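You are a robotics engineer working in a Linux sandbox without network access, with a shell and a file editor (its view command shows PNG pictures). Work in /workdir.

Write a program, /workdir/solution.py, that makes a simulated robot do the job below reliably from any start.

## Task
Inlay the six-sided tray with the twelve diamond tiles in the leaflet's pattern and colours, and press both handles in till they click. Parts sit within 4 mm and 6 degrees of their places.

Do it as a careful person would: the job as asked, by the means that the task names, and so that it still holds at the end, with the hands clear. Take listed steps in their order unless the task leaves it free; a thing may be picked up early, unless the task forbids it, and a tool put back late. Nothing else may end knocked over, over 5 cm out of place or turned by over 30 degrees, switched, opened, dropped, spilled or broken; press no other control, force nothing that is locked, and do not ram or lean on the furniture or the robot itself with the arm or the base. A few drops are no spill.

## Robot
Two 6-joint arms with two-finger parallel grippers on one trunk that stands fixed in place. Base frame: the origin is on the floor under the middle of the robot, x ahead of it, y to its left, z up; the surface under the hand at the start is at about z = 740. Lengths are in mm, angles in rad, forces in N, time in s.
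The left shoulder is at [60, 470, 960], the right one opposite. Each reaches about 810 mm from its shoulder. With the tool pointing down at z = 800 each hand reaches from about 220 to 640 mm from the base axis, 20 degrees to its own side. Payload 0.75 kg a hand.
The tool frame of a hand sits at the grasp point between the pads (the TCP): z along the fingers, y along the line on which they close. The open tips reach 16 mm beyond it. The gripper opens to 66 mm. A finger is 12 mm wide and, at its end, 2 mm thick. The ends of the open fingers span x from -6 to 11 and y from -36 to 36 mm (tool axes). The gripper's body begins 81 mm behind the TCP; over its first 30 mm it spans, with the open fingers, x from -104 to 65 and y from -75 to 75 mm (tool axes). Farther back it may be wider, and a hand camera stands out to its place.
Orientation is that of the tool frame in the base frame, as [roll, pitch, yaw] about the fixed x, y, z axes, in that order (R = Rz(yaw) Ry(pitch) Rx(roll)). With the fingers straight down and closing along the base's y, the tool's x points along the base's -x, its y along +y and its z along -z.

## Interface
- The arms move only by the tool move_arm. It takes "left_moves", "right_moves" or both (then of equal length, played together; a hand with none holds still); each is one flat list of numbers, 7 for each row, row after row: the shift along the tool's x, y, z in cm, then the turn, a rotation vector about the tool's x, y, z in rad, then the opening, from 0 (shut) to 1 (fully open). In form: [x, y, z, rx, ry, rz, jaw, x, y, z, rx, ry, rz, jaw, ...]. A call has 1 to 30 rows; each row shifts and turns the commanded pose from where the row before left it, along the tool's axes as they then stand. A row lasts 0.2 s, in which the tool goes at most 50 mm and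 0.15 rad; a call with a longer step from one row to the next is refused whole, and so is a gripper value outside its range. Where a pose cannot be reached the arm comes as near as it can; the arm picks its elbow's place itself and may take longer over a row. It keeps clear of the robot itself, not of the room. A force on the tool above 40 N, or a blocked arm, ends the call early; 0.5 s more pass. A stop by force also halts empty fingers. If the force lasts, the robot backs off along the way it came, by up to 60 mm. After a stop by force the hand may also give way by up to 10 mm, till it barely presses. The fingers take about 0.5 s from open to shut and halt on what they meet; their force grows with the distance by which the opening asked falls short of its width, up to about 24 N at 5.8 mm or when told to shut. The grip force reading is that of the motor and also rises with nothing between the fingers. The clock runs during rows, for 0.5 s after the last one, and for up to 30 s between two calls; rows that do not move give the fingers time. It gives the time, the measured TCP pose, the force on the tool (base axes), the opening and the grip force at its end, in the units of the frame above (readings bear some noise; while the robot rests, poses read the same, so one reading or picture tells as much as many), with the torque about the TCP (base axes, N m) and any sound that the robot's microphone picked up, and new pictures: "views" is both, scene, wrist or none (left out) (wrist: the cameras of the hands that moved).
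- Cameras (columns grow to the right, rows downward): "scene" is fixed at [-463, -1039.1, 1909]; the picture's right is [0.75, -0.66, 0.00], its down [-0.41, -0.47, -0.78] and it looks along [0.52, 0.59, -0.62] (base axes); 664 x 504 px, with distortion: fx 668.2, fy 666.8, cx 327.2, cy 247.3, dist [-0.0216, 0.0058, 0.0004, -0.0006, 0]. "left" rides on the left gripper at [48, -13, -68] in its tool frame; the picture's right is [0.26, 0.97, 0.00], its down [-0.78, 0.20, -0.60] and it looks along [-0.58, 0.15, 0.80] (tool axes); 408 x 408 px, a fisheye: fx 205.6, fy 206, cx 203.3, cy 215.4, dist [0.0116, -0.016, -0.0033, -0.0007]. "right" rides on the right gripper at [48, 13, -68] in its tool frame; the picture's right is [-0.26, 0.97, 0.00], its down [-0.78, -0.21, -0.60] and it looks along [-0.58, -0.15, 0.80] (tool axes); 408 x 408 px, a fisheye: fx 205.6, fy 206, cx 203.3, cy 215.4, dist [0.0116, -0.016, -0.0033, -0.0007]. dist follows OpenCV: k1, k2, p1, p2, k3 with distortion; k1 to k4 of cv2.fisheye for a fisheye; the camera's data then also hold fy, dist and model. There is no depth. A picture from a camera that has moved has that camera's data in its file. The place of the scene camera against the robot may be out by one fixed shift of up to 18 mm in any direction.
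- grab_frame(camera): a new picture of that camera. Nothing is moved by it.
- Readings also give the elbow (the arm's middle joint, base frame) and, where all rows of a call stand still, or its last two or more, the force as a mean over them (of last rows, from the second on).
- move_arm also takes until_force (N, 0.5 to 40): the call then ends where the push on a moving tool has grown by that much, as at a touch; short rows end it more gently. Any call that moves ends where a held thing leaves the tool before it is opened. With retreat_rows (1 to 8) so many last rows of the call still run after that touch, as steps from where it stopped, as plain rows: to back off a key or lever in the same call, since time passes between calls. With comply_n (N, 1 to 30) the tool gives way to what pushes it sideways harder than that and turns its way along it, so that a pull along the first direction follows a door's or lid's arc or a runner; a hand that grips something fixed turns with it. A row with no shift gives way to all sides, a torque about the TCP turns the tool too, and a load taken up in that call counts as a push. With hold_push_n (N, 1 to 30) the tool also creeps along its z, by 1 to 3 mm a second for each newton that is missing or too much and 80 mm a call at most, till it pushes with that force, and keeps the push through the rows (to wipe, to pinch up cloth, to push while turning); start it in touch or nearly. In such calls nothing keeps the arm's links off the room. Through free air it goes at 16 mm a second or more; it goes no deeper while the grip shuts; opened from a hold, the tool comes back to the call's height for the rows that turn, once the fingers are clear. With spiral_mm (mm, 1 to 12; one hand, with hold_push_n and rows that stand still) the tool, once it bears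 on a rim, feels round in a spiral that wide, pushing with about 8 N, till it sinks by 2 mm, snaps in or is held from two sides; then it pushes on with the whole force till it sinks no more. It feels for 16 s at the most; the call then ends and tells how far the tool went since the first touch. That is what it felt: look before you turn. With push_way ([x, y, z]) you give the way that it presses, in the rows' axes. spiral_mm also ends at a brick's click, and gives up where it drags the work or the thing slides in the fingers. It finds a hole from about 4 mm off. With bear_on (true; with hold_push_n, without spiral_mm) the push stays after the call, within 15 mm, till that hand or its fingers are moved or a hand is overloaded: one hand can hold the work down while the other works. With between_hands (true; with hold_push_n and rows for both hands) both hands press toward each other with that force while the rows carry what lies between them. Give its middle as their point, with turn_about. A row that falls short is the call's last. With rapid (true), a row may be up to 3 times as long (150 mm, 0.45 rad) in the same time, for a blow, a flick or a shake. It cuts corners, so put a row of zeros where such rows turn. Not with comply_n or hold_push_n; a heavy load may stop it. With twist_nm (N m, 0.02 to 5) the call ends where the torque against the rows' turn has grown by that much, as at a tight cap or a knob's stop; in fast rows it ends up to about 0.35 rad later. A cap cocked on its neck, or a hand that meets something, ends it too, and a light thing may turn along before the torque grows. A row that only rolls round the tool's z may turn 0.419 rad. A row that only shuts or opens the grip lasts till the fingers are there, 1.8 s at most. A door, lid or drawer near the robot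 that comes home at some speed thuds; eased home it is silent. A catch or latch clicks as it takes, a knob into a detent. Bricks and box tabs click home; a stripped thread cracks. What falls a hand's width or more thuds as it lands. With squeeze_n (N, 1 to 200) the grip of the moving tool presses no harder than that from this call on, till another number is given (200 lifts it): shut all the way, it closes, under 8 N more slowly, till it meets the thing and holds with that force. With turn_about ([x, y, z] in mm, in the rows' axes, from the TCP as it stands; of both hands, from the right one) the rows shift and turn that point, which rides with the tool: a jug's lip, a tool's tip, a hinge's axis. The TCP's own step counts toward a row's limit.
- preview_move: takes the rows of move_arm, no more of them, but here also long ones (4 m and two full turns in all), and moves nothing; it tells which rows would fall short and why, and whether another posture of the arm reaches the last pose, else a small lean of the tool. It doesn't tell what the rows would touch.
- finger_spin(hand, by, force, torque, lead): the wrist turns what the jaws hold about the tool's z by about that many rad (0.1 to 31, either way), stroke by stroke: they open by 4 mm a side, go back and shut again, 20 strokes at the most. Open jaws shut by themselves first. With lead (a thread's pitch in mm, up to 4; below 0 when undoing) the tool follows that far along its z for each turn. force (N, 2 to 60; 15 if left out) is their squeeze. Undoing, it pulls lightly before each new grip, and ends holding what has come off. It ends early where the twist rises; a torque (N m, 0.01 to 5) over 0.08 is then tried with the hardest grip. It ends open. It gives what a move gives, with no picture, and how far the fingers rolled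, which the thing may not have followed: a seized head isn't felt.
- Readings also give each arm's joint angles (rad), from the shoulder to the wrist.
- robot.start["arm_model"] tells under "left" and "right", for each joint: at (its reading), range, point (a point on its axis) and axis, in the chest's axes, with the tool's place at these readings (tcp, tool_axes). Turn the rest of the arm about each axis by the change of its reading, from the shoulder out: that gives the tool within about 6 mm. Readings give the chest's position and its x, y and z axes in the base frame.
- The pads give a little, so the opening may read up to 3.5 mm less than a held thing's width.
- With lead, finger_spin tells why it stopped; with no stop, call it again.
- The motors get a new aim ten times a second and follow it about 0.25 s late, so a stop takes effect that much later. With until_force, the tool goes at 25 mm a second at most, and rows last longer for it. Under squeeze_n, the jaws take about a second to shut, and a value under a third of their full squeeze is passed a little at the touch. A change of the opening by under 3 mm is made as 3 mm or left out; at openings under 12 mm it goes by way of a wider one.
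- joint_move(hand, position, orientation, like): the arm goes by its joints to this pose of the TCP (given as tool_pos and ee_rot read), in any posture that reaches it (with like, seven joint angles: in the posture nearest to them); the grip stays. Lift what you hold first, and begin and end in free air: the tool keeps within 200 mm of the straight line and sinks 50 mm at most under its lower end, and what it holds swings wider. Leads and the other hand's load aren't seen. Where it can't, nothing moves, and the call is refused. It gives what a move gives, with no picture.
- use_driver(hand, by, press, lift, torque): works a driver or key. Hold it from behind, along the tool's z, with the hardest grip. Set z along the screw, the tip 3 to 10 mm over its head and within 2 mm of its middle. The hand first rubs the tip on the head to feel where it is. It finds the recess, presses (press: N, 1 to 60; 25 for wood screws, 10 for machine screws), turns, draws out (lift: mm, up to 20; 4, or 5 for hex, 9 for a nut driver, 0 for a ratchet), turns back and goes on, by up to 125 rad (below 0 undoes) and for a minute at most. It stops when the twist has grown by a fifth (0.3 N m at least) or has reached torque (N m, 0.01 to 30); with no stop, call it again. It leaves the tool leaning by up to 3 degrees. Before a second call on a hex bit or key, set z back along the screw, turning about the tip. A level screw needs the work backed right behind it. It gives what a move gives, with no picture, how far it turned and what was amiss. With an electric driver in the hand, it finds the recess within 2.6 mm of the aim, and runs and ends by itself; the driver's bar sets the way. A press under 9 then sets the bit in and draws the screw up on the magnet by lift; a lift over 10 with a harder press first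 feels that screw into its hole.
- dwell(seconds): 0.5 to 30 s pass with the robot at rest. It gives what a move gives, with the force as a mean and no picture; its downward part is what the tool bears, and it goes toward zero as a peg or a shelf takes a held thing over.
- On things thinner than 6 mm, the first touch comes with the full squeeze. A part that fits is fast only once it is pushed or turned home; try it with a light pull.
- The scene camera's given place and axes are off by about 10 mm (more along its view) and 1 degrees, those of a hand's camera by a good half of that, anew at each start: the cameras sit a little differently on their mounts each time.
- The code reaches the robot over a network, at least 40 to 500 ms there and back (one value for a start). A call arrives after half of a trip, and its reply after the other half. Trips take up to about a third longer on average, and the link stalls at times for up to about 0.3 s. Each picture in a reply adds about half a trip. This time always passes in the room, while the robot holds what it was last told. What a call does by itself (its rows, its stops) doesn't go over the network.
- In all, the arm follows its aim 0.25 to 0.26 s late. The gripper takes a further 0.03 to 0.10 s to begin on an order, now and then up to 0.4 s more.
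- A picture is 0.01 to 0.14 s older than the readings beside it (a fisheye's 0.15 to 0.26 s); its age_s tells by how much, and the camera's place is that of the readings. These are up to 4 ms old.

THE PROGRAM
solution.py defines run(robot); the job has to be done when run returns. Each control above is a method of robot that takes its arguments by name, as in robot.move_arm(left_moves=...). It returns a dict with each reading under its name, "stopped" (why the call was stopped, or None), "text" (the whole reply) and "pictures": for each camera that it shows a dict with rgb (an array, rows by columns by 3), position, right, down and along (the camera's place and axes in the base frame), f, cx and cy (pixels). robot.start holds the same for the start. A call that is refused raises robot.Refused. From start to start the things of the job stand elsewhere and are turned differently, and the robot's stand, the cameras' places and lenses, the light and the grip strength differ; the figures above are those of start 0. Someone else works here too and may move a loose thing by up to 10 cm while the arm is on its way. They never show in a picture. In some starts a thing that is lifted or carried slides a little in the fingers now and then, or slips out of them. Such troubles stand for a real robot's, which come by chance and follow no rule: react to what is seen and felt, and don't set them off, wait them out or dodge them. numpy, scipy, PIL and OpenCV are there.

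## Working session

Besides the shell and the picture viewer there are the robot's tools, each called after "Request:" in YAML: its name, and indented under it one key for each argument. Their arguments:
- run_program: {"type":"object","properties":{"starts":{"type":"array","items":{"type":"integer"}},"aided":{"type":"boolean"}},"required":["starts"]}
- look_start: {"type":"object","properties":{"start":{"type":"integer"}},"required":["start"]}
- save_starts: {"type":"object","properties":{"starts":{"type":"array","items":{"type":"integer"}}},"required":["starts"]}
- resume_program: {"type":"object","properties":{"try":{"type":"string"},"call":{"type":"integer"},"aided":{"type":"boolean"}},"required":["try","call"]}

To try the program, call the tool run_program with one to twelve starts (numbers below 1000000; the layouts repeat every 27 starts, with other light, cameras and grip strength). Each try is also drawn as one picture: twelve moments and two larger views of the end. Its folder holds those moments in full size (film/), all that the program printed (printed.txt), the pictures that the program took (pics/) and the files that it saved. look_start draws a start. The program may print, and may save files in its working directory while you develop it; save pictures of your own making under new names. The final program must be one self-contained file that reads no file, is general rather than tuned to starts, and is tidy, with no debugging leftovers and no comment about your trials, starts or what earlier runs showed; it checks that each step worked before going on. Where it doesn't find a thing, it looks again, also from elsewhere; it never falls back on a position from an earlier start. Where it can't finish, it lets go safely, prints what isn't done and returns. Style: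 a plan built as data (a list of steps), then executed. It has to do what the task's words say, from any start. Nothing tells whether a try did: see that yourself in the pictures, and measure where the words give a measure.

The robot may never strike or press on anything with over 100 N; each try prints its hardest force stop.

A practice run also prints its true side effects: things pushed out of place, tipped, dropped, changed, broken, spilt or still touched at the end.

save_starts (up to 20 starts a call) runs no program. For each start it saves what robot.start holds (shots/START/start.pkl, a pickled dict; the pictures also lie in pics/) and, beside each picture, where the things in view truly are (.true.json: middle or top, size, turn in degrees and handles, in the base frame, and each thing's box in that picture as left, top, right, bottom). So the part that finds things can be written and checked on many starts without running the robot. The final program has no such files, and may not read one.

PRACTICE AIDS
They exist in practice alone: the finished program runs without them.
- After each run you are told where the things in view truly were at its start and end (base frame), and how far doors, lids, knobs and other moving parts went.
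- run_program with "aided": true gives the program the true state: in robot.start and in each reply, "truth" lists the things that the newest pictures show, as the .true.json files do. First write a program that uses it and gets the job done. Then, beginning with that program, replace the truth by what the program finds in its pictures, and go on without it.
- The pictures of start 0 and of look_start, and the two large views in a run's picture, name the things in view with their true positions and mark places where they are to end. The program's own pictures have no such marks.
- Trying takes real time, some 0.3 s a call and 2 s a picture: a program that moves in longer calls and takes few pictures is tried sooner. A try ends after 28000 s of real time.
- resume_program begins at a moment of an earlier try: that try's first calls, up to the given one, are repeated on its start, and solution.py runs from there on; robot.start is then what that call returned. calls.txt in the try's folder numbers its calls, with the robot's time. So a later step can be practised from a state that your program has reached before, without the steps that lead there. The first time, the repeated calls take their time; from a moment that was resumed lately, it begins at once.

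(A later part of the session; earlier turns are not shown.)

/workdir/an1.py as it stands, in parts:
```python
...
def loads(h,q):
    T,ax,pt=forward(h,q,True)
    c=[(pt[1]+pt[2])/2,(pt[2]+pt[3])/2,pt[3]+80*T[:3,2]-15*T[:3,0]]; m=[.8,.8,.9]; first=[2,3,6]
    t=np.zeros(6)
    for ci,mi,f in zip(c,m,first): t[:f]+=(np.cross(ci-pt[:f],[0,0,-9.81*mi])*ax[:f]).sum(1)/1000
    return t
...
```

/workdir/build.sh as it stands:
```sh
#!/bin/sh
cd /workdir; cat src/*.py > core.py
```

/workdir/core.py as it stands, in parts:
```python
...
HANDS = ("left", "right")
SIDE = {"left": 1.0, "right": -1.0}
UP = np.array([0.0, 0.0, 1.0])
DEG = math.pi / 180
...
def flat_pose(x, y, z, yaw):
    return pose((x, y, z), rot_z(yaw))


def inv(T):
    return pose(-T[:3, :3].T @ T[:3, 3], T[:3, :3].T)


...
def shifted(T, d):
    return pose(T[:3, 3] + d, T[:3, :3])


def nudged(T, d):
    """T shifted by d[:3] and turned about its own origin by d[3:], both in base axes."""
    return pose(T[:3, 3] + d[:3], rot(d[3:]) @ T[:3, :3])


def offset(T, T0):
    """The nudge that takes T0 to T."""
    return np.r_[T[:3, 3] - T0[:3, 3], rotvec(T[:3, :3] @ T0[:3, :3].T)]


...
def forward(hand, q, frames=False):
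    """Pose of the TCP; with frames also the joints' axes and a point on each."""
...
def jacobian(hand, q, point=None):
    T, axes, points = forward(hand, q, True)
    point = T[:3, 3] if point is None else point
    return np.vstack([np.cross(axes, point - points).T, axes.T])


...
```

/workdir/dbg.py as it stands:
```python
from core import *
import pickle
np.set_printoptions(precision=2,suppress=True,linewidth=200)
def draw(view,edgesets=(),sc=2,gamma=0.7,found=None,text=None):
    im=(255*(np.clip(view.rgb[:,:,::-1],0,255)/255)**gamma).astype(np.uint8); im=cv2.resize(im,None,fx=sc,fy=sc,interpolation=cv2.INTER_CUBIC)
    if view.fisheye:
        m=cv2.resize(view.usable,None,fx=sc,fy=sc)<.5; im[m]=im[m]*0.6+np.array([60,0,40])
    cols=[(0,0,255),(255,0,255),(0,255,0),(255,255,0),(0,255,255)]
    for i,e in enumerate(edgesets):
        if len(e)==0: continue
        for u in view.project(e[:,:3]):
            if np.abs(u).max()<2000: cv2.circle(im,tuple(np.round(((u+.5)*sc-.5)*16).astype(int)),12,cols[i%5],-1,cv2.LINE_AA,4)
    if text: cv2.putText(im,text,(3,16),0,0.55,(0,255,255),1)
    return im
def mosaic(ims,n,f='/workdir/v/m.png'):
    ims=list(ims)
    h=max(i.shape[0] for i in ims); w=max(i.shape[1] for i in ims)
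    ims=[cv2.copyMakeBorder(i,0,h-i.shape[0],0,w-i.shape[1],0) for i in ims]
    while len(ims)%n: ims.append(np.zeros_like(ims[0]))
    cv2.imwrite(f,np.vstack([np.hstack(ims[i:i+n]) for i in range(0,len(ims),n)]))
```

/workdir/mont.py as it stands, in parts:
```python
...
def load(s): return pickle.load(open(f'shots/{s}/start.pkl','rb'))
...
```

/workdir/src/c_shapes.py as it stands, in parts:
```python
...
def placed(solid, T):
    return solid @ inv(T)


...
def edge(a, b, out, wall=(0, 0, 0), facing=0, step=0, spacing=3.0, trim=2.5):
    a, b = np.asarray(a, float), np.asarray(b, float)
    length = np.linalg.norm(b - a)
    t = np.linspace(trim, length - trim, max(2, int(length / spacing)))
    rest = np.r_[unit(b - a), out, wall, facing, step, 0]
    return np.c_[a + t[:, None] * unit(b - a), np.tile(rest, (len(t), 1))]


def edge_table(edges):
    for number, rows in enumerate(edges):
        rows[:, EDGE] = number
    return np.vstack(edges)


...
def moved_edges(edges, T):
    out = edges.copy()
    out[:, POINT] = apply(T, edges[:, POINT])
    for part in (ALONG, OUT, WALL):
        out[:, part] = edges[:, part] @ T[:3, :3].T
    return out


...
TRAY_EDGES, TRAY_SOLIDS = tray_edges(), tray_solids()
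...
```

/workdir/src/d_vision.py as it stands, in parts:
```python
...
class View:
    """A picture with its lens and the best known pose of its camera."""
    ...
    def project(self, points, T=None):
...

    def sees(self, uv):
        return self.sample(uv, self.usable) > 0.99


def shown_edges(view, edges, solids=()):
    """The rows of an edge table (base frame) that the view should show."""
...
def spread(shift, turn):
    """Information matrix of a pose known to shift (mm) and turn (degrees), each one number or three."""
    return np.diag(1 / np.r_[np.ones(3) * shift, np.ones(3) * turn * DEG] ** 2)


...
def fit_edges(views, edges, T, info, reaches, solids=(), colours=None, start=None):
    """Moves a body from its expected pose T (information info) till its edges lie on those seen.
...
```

View /workdir/v/m.png

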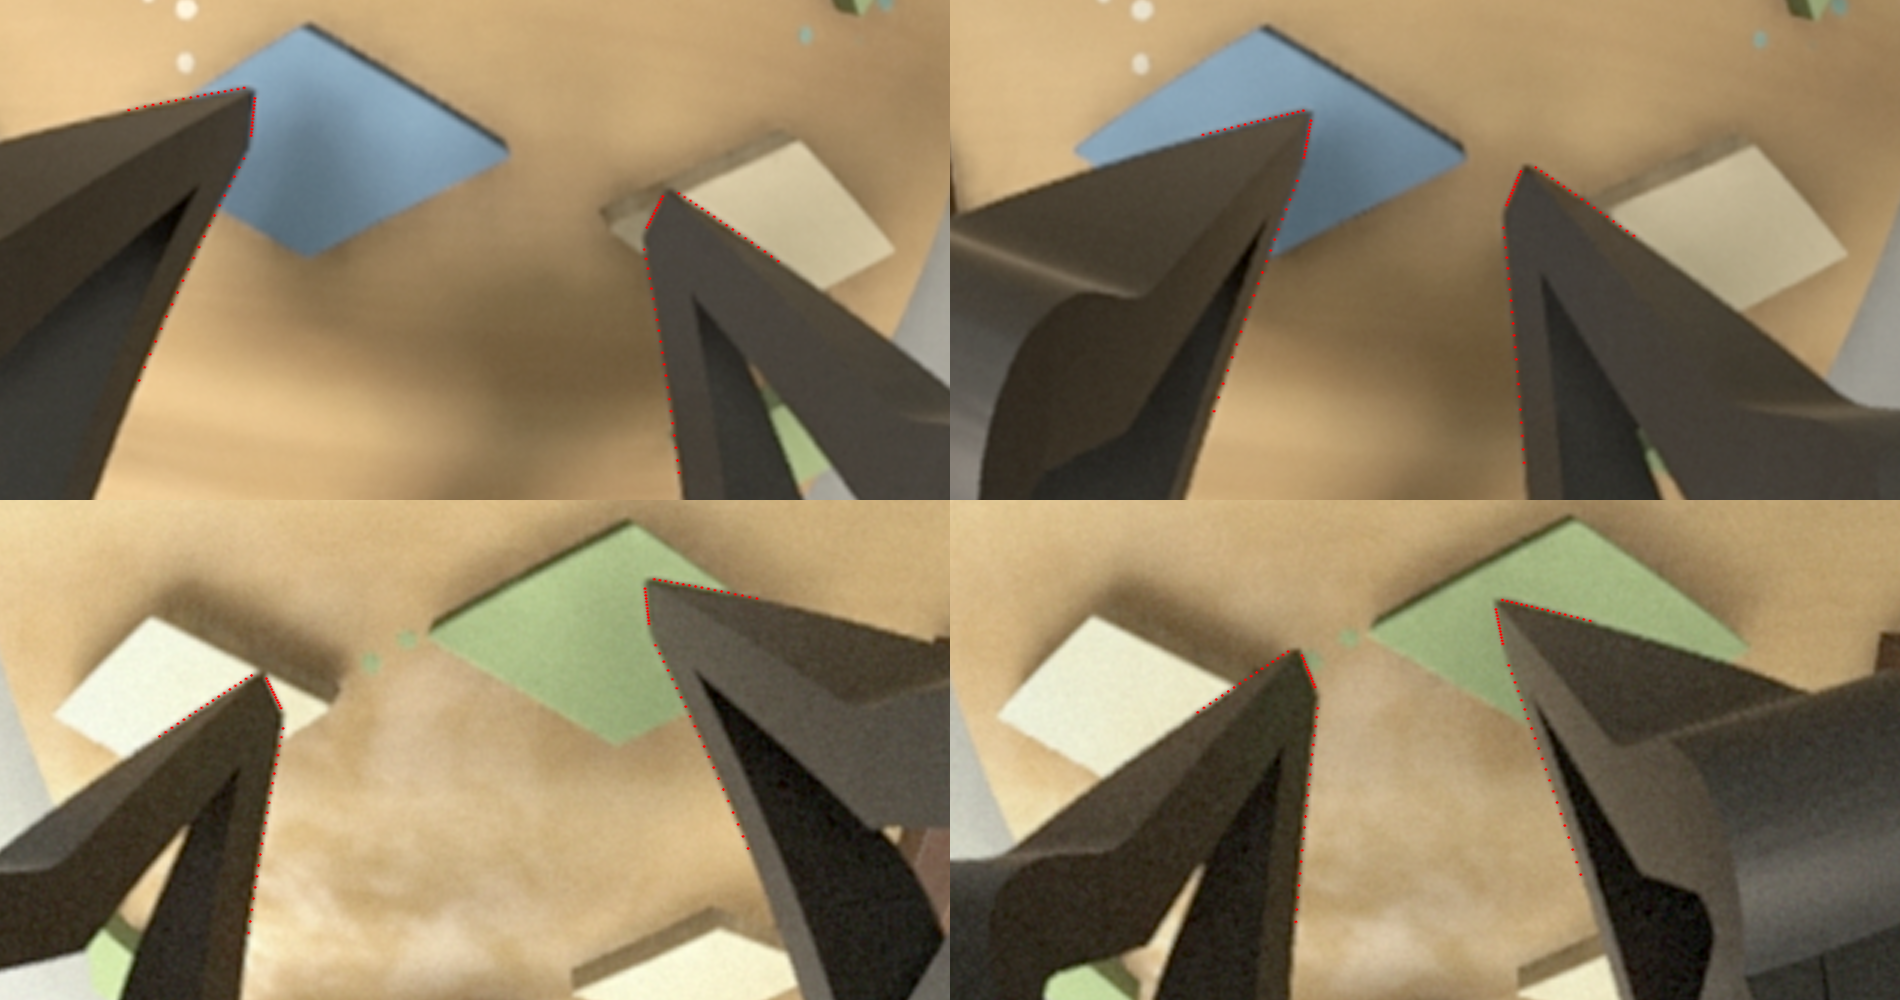

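```bash
cd /workdir; cat >> src/c_shapes.py <<'E'
# The hand, in tool axes. The frame's x is put through the middle of the fingertips.
TIP, TIP_HALF, JAW_OPEN = 16.0, 5.2, 66.0
FINGER_END = np.array([[5.2, 0, 16], [-5.2, 0, 16], [-5.2, 1.5, 16], [11.5, 23, -24], [-19.5, 23, -24],
                       [11.5, 3.5, -24], [-19.5, 4, -24]])
FINGER_ROOT = np.array([[11.5, 23, -22], [-19.5, 23, -24], [11.5, 3.5, -24], [-19.5, 4, -24], [17, 32, -27],
                        [-20, 36, -30], [19, 36, -45], [20, 12, -45], [-38, 9, -75], [-38, 45, -75],
                        [22, 9, -75], [22, 42, -70]])


def finger_edges(width):
    """The outline of both fingertips as the hand's camera sees it."""
    edges = []
    for s in (1, -1):
        near, far = np.array([TIP_HALF, s * (width / 2 + 0.1), TIP]), np.array([-TIP_HALF, s * width / 2, TIP - 0.3])
        edges += [edge(near, far, UP, step=1, spacing=0.8, trim=2),
                  edge(far, far + [-14.24, 4 * s, -40], [0, -s, 0], step=1, spacing=2),
                  edge(near, near + [3.3, 12.47 * s, -22], [1, s / 2, 0], step=1, spacing=1.5)]
    return edge_table(edges)


def both_fingers(points, width):
    return [(points + [0, width / 2, 0]) * [1, s, 1] for s in (1, -1)]

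E
python3 - <<'E'
s=open('/workdir/src/d_vision.py').read()
s=s.replace('''    def sees(self, uv):
''','''    def cover(self, points, T=None):
        """Leaves out the part of the picture that the hull of these points takes up."""
        a, b = np.triu_indices(len(points), 1)
        mask = np.zeros(self.usable.shape, np.uint8)
        uv = self.project(np.vstack([points, (points[a] + points[b]) / 2]), T)
        cv2.fillConvexPoly(mask, cv2.convexHull(np.round(uv).astype(np.int32)), 1)
        self.usable[cv2.dilate(mask, np.ones((3, 3), np.uint8)) > 0] = 0

    def sees(self, uv):
''')
open('/workdir/src/d_vision.py','w').write(s)
E
./build.sh; cat > an4.py <<'E'
from dbg import *
M=pickle.load(open('v/mount.pkl','rb')); F=pickle.load(open('v/fing.pkl','rb'))
TR={'007_start20':(495,25),'007_start6':(495,-25),'007_start13':(495,75)}
def mk(d,mount):
    v=View(d[5])
    for part in both_fingers(FINGER_END,d[6])+both_fingers(FINGER_ROOT,d[6]): v.cover(part,mount)
    v.usable[345:]=0
    return v
if __name__=='__main__':
  out=[];ims=[];i=0
  for run in TR:
    D=pickle.load(open(f'runs/{run}/data.pkl','rb')); tray=flat_pose(*TR[run],755,0)
    for h in HANDS:
        mount=inv(nudged(np.eye(4),F[i][1]))@M[h]; i+=1
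        for k,d in enumerate([d for d in D if d[0]==h and d[5]]):
            v=mk(d,mount); q=(d[3]+d[4])/2; v.T=forward(h,q)@mount
            if d[1]=='jaw':
                if i in(1,6) and k in (0,1,3): ims.append(draw(v,[],1.5))
                continue
            f=max((fit_edges([v],TRAY_EDGES,tray,spread(10,4),[20,12,6,3,2,2],lambda T:[placed(s,T) for s in TRAY_SOLIDS],start=shifted(tray,[a,b,0])) for a,b in [(0,0),(10,0),(-10,0),(0,10),(0,-10)]),key=lambda f:f.met)
            v.T=tray@inv(f.T)@v.T
            Tt=v.T@inv(mount); e=offset(Tt,forward(h,q))
            out.append(dict(run=run,h=h,tag=d[1],q=q,qc=d[2],T=v.T,mount=mount,info=f.info,tray=tray,pic=d[5],w=d[6],share=f.share,met=f.met))
            if i==1 or f.share<.6: print(h,d[1],(q/DEG).round(0),e[:3].round(1),(e[3:]/DEG).round(1),f.met,round(f.share,2))
            if k in (7,12) and i<4: ims.append(draw(v,[shown_edges(v,moved_edges(TRAY_EDGES,tray),[placed(s,tray) for s in TRAY_SOLIDS])],1.5))
  pickle.dump(out,open('v/cams.pkl','wb')); mosaic([a[:520] for a in ims],3)
E
python3 an4.py
```

```text
left far [-37.  44.  68.   2.  71. -98.] [-3.3 -4.4  0.9] [-1.5 -1.1  1.9] 88 0.7
left far [-46.  20. 103.  -4.  35.  20.] [-3.1  1.5  1.8] [-1.8  0.4  2.2] 249 0.66
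left far [-47.  52.  40. -14.  86.  28.] [-1.9  1.9  2.9] [-1.2  0.6  2.2] 261 0.74
left far [-46.  32.  74.  -7.  72. -32.] [-5.8 -1.4  1.5] [-1.2 -0.2  2.3] 222 0.74
left b [-46.  32.  74.  -7.  72. -32.] [-5.4 -1.8  2.5] [-1.3 -0.   2.4] 225 0.74
left b [-46.  30.  76.  -8.  71. -32.] [-5.1 -1.2  2.2] [-1.3 -0.1  2.3] 231 0.74
left far [-42.  29.  83.  -7.  65. -67.] [-4.6 -3.6  3. ] [-1.5  0.   2.3] 179 0.67
left far [-31.  48.  57. -18.  73.  62.] [-1.   2.8  1. ] [-1.1  0.3  2.2] 245 0.67
left far [-31.  38.  72. -15.  54.  56.] [-0.8  3.2  2.2] [-1.6  0.3  2.2] 259 0.73
left far [-50.  55.  42.  -2.  88. -58.] [-5.2 -2.6  3.1] [-1.4  0.   2.1] 227 0.65
left b [-50.  55.  42.  -2.  88. -58.] [-5.4 -3.   3.1] [-1.4  0.   2.2] 231 0.66
left b [-50.  56.  42.  -2.  88. -58.] [-4.8 -2.7  3.5] [-1.5  0.1  2.3] 213 0.64
left far [-54.  37.  79.  18.  63. -77.] [-6.3 -3.5  2.9] [-2.5  0.3  2.1] 167 0.69
left far [ -45.   54.   47.   -3.   85. -113.] [-3.4 -5.1  2.8] [-1.5 -0.3  2.3] 195 0.67
left far [-38.  38.  67.   0.  69.  18.] [-3.2  1.4  2.6] [-1.5  0.1  2.2] 240 0.74
left far [-53.  52.  56.  16.  56. -32.] [-5.4 -0.6  1.7] [-2.2  0.3  1.8] 240 0.64
left b [-53.  54.  54.  16.  57. -32.] [-5.3  3.2  1.4] [-3.  -0.7  1.5] 164 0.47
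left b [-53.  52.  55.  16.  56. -31.] [-5.4 -0.6  1.8] [-2.2  0.3  1.9] 235 0.63
left far [-52.  43.  69.   6.  59. -93.] [-4.3 -5.1  2.1] [-1.5 -0.1  2. ] 240 0.62
left far [-40.  37.  68. -31.  64.  63.] [-0.2  1.5  2.6] [-0.9  0.9  2.1] 330 0.73
left far [-51.  37.  89.  30.  31. -44.] [-4.7  2.4  1. ] [-3.6  0.2  1.4] 196 0.6
left far [-40.  31.  85.   6.  43.  12.] [-3.   2.   2.1] [-1.9  0.4  2.3] 248 0.71
left b [-40.  30.  85.   6.  44.  12.] [-3.5  1.8  2.5] [-1.9  0.3  2.2] 272 0.74
left b [-40.  31.  84.   6.  43.  12.] [-3.   1.7  2.4] [-2.   0.2  2.2] 251 0.71
left far [-53.  36.  76.  -3.  47.   2.] [-3.2  0.9  2.2] [-1.9  0.7  2. ] 237 0.6
left far [-32.  38.  81. -34.  64.  99.] [0.4 2.8 1. ] [-0.8 -0.4  1.9] 175 0.55
left far [-51.  52.  42. -11.  86. -35.] [-5.8 -1.4  3.6] [-1.2  0.3  2.1] 229 0.68
left far [-33.  48.  65.  -1.  59.  73.] [0.1 3.1 2.3] [-1.4  0.2  2.4] 243 0.67
left b [-33.  48.  65.  -2.  59.  73.] [0.2 2.8 2.7] [-1.4  0.1  2.4] 244 0.68
left b [-33.  47.  66.  -1.  59.  74.] [  3.6 -14.2   0.5] [-0.6  0.4  0.9] 254 0.69
right far [55. 44. 72. -6. 49. 54.] [-8.4  8.5 -3.5] [-1.9 -3.1 -2.7] 127 0.44
right far [54. 60. 29.  2. 92. 48.] [-3.6 -5.3 -2.5] [ 0.4 -2.  -0.3] 168 0.6
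right far [ 59.  48.  58. -15.  57.  30.] [-5.2  0.6 -2.1] [ 0.4 -1.6 -1.1] 227 0.57
right b [48. 58. 43. -4. 51. 28.] [-5.5  2.3 -1.8] [ 0.1 -1.4 -1.5] 214 0.58
left far [-48.  51.  49. -18.  84.  73.] [2.8 5.5 4.6] [-1.6  2.8 -0.1] 80 0.58
left far [-54.  51.  50. -12.  70.  57.] [2.5 7.7 2.8] [-1.3  2.9  0.1] 99 0.51
left far [-54.  44.  75.  27.  38. -42.] [-6.4  5.9  3.2] [1.3 3.1 1. ] 137 0.47
left far [-45.  38.  74.   8.  48.   7.] [-0.7 12.5 -2.2] [-1.8  2.5  1.1] 176 0.59
left far [-56.  45.  59.  -1.  54.  -2.] [ 0.8 10.8 -0.3] [-0.6  3.2  0.5] 221 0.59
left far [-37.  44.  71. -33.  66.  92.] [10.7 25.  13.4] [-2.8  3.3 -0.5] 184 0.52
left b [-36.  45.  70. -33.  65.  93.] [18.3  9.  14.9] [-1.7  3.8  0.3] 178 0.47
left b [-36.  43.  71. -34.  65.  93.] [10.4 24.3 13.5] [-2.7  3.3 -0.3] 179 0.51
left far [-56.  57.  42.  -5.  70. -32.] [-1.4  8.3  2.2] [-0.8  3.3  0.1] 195 0.58
left far [-51.  56.  50.  23.  64. -89.] [-2.4  9.7 -3. ] [-1.9  2.9  1.1] 153 0.55
right far [53. 44. 68. -1. 61. 72.] [-7.1  4.9 -0.2] [-0.9 -2.7  2.6] 148 0.43
right b [ 39.  36.  91.   6.  24. -28.] [-7.7  1.6  1.7] [-1.7 -1.6  2.3] 203 0.59
right far [ 55.  55.  45. -27.  89. 101.] [-8.7  5.  -4.1] [-1.8 -4.4  3.7] 155 0.45
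right b [ 55.  57.  44. -27.  89. 102.] [-6.9  2.6 -4.3] [-1.5 -4.1  3.6] 146 0.46
right b [ 55.  55.  45. -27.  89. 101.] [-8.5  4.6 -4.2] [-1.7 -4.2  3.7] 152 0.43
left far [-49.  43.  71.  16.  48. -31.] [-5.5  8.6 -2.2] [-3.   0.5  0.7] 169 0.44
left far [-26.  34.  89. -34.  63. 106.] [3.8 4.2 2.4] [-2.8 -0.8  1.7] 192 0.55
left b [-26.  36.  88. -34.  64. 107.] [-10.8   0.6  -2. ] [-3.1 -2.   4.8] 179 0.53
left b [-26.  34.  89. -35.  63. 106.] [4.6 4.  1.1] [-3.4 -0.3  2.3] 194 0.55
right far [ 60.  59.  40. -11.  72.  41.] [-6.1 -0.8  0.4] [-1.9  0.4 -0.1] 158 0.48
right b [ 60.  60.  38. -11.  73.  42.] [-6.2 -0.6  0.4] [-2.   0.4 -0.1] 151 0.47
right b [ 60.  61.  39. -12.  72.  42.] [-4.8  1.2 -0.8] [-2.  -0.5 -0.3] 152 0.47
```

View /workdir/v/m.png

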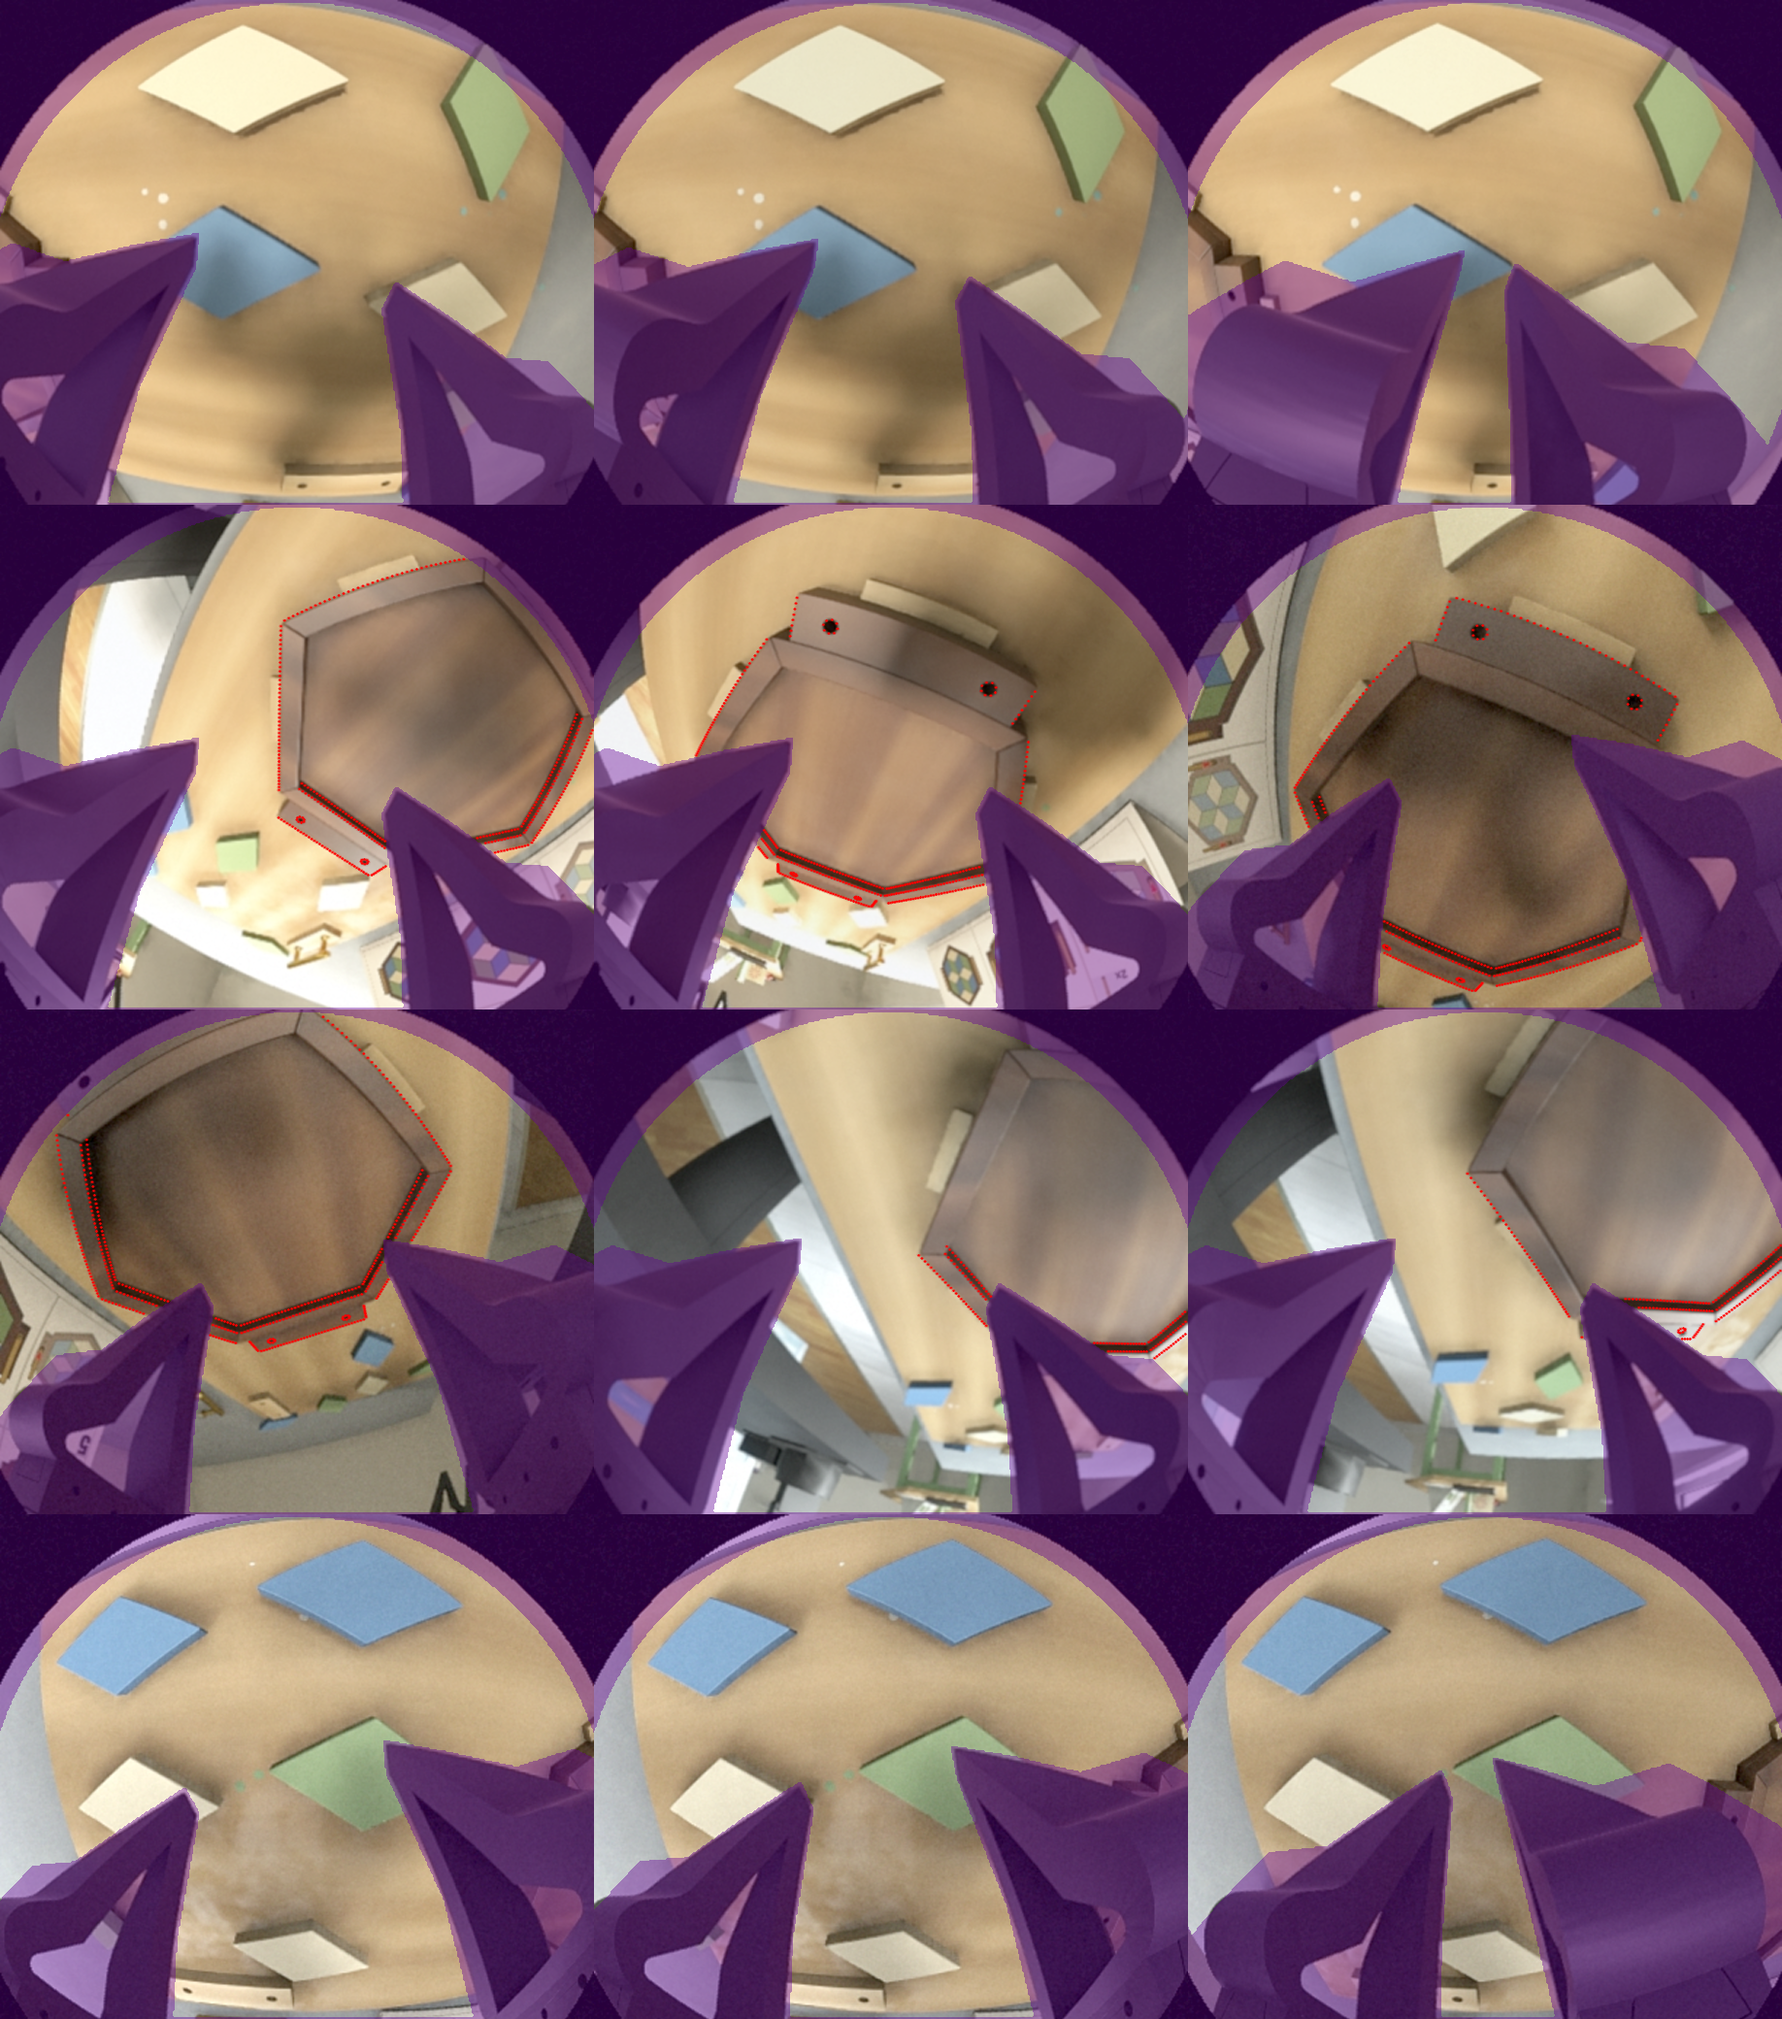

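```bash
cd /workdir; cat > an5.py <<'E'
from dbg import *
from an4 import mk
from an1 import loads
import sys
C=pickle.load(open('v/cams.pkl','rb'))
def basis(h,q,which):
    T=forward(h,q); J=jacobian(h,q); R=T[:3,:3]; cols=[];sig=[];nm=[]
    def add(B,s,n):
        for k in range(B.shape[1]): cols.append(B[:,k]); sig.append(s); nm.append(n+str(k))
    Z=np.zeros((3,3))
    if 'j' in which: add(J,.03,'j')
    if 'o' in which: add(np.vstack([Z,J[3:,3:]]),.05,'o')
    if 't' in which: add(np.vstack([R,Z]),3,'tp'); add(np.vstack([Z,R]),.01,'tr')
    if 'b' in which: add(np.vstack([np.eye(3),Z]),3,'bp')
    if 'r' in which: add(np.vstack([Z,np.eye(3)]),.04,'br')
    if 'f' in which: add((J*(loads(h,q)-[0,8,3.7,0,0,0]))[:,1:5],.02,'f')
    if 's' in which: add(J*(q-[SIDE[h]*-.7,.7,1.2,0,1.1,0]),.02,'s')
    return np.array(cols).T,np.array(sig),nm
def solve(cs,which,verbose=False):
    rows=[]
    for c in cs:
        T=c['T']@inv(c['mount']); T0=forward(c['h'],c['q']); e=offset(T,T0); B,sig,nm=basis(c['h'],c['q'],which)
        S=np.linalg.inv(c['info']); d=T[:3,3]-c['tray'][:3,3]; A=np.eye(6); A[:3,3:]=np.cross(np.eye(3),d).T
        S=A@S@A.T+np.diag(np.r_[[.5]*3,[.1*DEG]*3]**2); rows.append((e,B,np.linalg.inv(S)))
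    w=np.ones(len(rows))
    for it in range(15):
        H=np.diag(1/sig**2)+sum(k*B.T@W@B for k,(e,B,W) in zip(w,rows)); x=np.linalg.solve(H,sum(k*B.T@W@e for k,(e,B,W) in zip(w,rows)))
        chi=np.array([(e-B@x)@W@(e-B@x) for e,B,W in rows]); w=1/(1+chi/15)
    r=np.array([e-B@x for e,B,W in rows])
    if verbose: print('    ',' '.join(f'{n}={v if s>1 else v/DEG:.1f}' for n,v,s in zip(nm,x,sig)))
    return x,np.median(chi),1.48*np.median(np.abs(r),0)*[1,1,1,57,57,57],r
if __name__=='__main__':
  for run in ['007_start20','007_start6','007_start13']:
    for h in HANDS:
        cs=[c for c in C if c['run']==run and c['h']==h]
        print(run,h,' '.join(f'{w}:{solve(cs,w)[1]:.1f}' for w in ['jt','jtb','jtf','jtbf','tbr','jtbr','jtbo','jtbrf','jtbs','jtbrofs']))
        print('    ',solve(cs,'jtbrf',True)[2])
E
python3 an5.py
```

```text
007_start20 left jt:3.7 jtb:2.2 jtf:3.8 jtbf:2.2 tbr:4.5 jtbr:2.2 jtbo:2.0 jtbrf:1.9 jtbs:2.3 jtbrofs:1.7
     j0=0.2 j1=-0.1 j2=-0.2 j3=-0.4 j4=-0.6 j5=-1.5 tp0=3.9 tp1=-0.1 tp2=-0.8 tr0=0.1 tr1=0.0 tr2=-0.2 bp0=-4.0 bp1=0.1 bp2=-0.1 br0=-0.5 br1=0.3 br2=0.3 f0=-0.0 f1=-0.0 f2=-0.1 f3=-0.2
     [0.5 0.4 0.5 0.1 0.2 0.2]
007_start20 right jt:7.7 jtb:5.7 jtf:6.9 jtbf:5.5 tbr:6.8 jtbr:4.3 jtbo:4.6 jtbrf:3.7 jtbs:5.4 jtbrofs:3.4
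     j0=0.3 j1=-0.3 j2=0.6 j3=-0.9 j4=-0.7 j5=2.0 tp0=4.0 tp1=0.4 tp2=0.6 tr0=-0.2 tr1=-0.2 tr2=0.2 bp0=-1.1 bp1=1.2 bp2=0.8 br0=-0.5 br1=-0.8 br2=0.2 f0=0.1 f1=-0.2 f2=0.1 f3=-0.0
     [0.7 0.7 0.9 0.3 0.2 0.2]
007_start6 left jt:7.5 jtb:7.4 jtf:6.5 jtbf:6.1 tbr:45.0 jtbr:6.1 jtbo:7.4 jtbrf:6.1 jtbs:6.9 jtbrofs:6.2
     j0=1.5 j1=-0.2 j2=0.1 j3=-3.8 j4=1.4 j5=0.3 tp0=3.6 tp1=0.1 tp2=0.5 tr0=0.1 tr1=-0.1 tr2=0.0 bp0=1.4 bp1=0.6 bp2=2.1 br0=-0.0 br1=-0.6 br2=-1.5 f0=0.0 f1=-0.0 f2=0.4 f3=0.6
     [0.8 0.9 1.2 0.3 0.7 0.2]
007_start6 right jt:4.7 jtb:2.9 jtf:3.3 jtbf:2.7 tbr:18.3 jtbr:2.9 jtbo:2.9 jtbrf:2.7 jtbs:2.7 jtbrofs:2.7
     j0=0.8 j1=-0.1 j2=0.1 j3=-1.6 j4=-0.9 j5=-0.9 tp0=4.1 tp1=-0.1 tp2=0.1 tr0=-0.2 tr1=0.2 tr2=-0.1 bp0=-2.2 bp1=-0.7 bp2=0.3 br0=-0.4 br1=-0.3 br2=0.4 f0=0.0 f1=-0.1 f2=0.1 f3=0.2
     [0.5 0.7 0.8 0.3 0.1 0.2]
007_start13 left jt:6.2 jtb:4.2 jtf:4.8 jtbf:4.0 tbr:39.8 jtbr:3.1 jtbo:3.7 jtbrf:2.9 jtbs:4.0 jtbrofs:2.7
     j0=1.0 j1=-0.2 j2=0.3 j3=-2.9 j4=-0.4 j5=1.2 tp0=3.4 tp1=0.1 tp2=-1.4 tr0=0.2 tr1=0.4 tr2=0.1 bp0=-1.4 bp1=2.1 bp2=-0.8 br0=-0.1 br1=-0.3 br2=0.6 f0=-0.0 f1=0.1 f2=-0.5 f3=-0.3
     [0.8 0.9 0.6 0.2 0.1 0.1]
007_start13 right jt:2.9 jtb:2.1 jtf:2.5 jtbf:2.1 tbr:9.3 jtbr:2.5 jtbo:2.2 jtbrf:2.3 jtbs:1.9 jtbrofs:1.8
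     j0=-0.5 j1=-0.0 j2=0.0 j3=1.2 j4=0.9 j5=-1.5 tp0=3.6 tp1=-0.1 tp2=-1.0 tr0=-0.2 tr1=-0.0 tr2=-0.2 bp0=1.6 bp1=-0.2 bp2=0.6 br0=0.1 br1=-0.2 br2=0.1 f0=0.0 f1=-0.2 f2=-0.0 f3=0.0
     [0.4 0.6 0.6 0.2 0.1 0.1]
```

```bash
cd /workdir && ls && cat src/a_geom.py src/b_kin.py
```

```text
__pycache__
an1.py
an2.py
an3.py
an4.py
an5.py
build.sh
core.py
dbg.py
lib.py
mont.py
pics
runs
shots
solution.py
src
start0
tr.py
v
vw.py
zoom.py
"""Inlay the six-sided tray with twelve diamond tiles and press both handles in."""
import itertools
import math

import cv2
import numpy as np
from scipy.spatial.transform import Rotation

# ---------------------------------------------------------------- poses

HANDS = ("left", "right")
SIDE = {"left": 1.0, "right": -1.0}
UP = np.array([0.0, 0.0, 1.0])
DEG = math.pi / 180


def unit(v):
    v = np.asarray(v, float)
    return v / (np.linalg.norm(v, axis=-1, keepdims=True) + 1e-12)


def rot(v):
    return cv2.Rodrigues(np.array(v, float))[0]


def rotvec(R):
    return Rotation.from_matrix(R).as_rotvec()


def rot_y(a):
    c, s = math.cos(a), math.sin(a)
    return np.array([[c, 0, s], [0, 1, 0], [-s, 0, c]])


def rot_z(a):
    c, s = math.cos(a), math.sin(a)
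    return np.array([[c, -s, 0], [s, c, 0], [0, 0, 1]])


def pose(p=(0, 0, 0), R=None):
    T = np.eye(4)
    T[:3, 3] = p
    if R is not None:
        T[:3, :3] = R
    return T


def flat_pose(x, y, z, yaw):
    return pose((x, y, z), rot_z(yaw))


def inv(T):
    return pose(-T[:3, :3].T @ T[:3, 3], T[:3, :3].T)


def apply(T, points):
    return np.asarray(points, float) @ T[:3, :3].T + T[:3, 3]


def shifted(T, d):
    return pose(T[:3, 3] + d, T[:3, :3])


def nudged(T, d):
    """T shifted by d[:3] and turned about its own origin by d[3:], both in base axes."""
    return pose(T[:3, 3] + d[:3], rot(d[3:]) @ T[:3, :3])


def offset(T, T0):
    """The nudge that takes T0 to T."""
    return np.r_[T[:3, 3] - T0[:3, 3], rotvec(T[:3, :3] @ T0[:3, :3].T)]


def yaw_of(T):
    return math.atan2(T[1, 0], T[0, 0])


def wrap(a, period=2 * math.pi):
    return (a + period / 2) % period - period / 2


def tool_axes(heading, lean):
    """Fingers down, leant so that they point along the heading, closing across it."""
    return rot_z(heading) @ rot_y(math.pi - lean)


# ---------------------------------------------------------------- arm

UPPER_ARM = np.array([60.0, 0.0, 300.0])
FOREARM, HAND_LENGTH = 300.0, 199.7
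JOINT_LOW = np.array([-3.05, -1.81, 0.20, -3.05, -1.83, -3.05])
JOINT_HIGH = np.array([3.05, 1.2217, 3.10, 3.05, 2.19, 3.05])


def shoulder(hand):
    return np.array([60.0, 470.0 * SIDE[hand], 960.0])


def forward(hand, q, frames=False):
    """Pose of the TCP; with frames also the joints' axes and a point on each."""
    R0 = rot_z(q[0])
    R2 = R0 @ rot_y(q[1] + q[2])
    R3 = R2 @ rot_z(q[3])
    R = R3 @ rot_y(q[4]) @ rot_z(q[5])
    base = shoulder(hand)
    elbow = base + R0 @ rot_y(q[1]) @ UPPER_ARM
    wrist = elbow + FOREARM * R2[:, 2]
    T = pose(wrist + HAND_LENGTH * R[:, 2], R)
    if not frames:
        return T
    axes = np.array([UP, R0[:, 1], R0[:, 1], R2[:, 2], R3[:, 1], R[:, 2]])
    return T, axes, np.array([base, base, elbow, wrist, wrist, wrist])


def jacobian(hand, q, point=None):
    T, axes, points = forward(hand, q, True)
    point = T[:3, 3] if point is None else point
    return np.vstack([np.cross(axes, point - points).T, axes.T])


def inverse(hand, T):
    """Joint angles with the elbow up and the wrist bent down, or None beyond the arm's length."""
    w = T[:3, 3] - HAND_LENGTH * T[:3, 2] - shoulder(hand)
    out, upper = math.hypot(w[0], w[1]), float(np.hypot(UPPER_ARM[0], UPPER_ARM[2]))
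    span = math.hypot(out, w[2])
    if not 80 < span < upper + FOREARM:
        return None
    bend = math.acos((span ** 2 - upper ** 2 - FOREARM ** 2) / (2 * upper * FOREARM))
    first = math.atan2(out, w[2]) - math.atan2(FOREARM * math.sin(bend), upper + FOREARM * math.cos(bend))
    crook, waist = math.atan2(UPPER_ARM[0], UPPER_ARM[2]), math.atan2(w[1], w[0])
    M = (rot_z(waist) @ rot_y(first + bend)).T @ T[:3, :3]
    return np.array([waist, first - crook, bend + crook, math.atan2(M[1, 2], M[0, 2]),
                     math.acos(max(-1.0, min(1.0, M[2, 2]))), math.atan2(M[2, 1], -M[2, 0])])


def joint_room(q):
    """How far (rad) a posture is from the joints' ends, a stretched elbow and a straight wrist."""
    if q is None:
        return -1.0
    return float(min((q - JOINT_LOW).min(), (JOINT_HIGH - q).min(), (q[2] - 0.3) * 0.6, (q[4] - 0.15) * 0.6))
```

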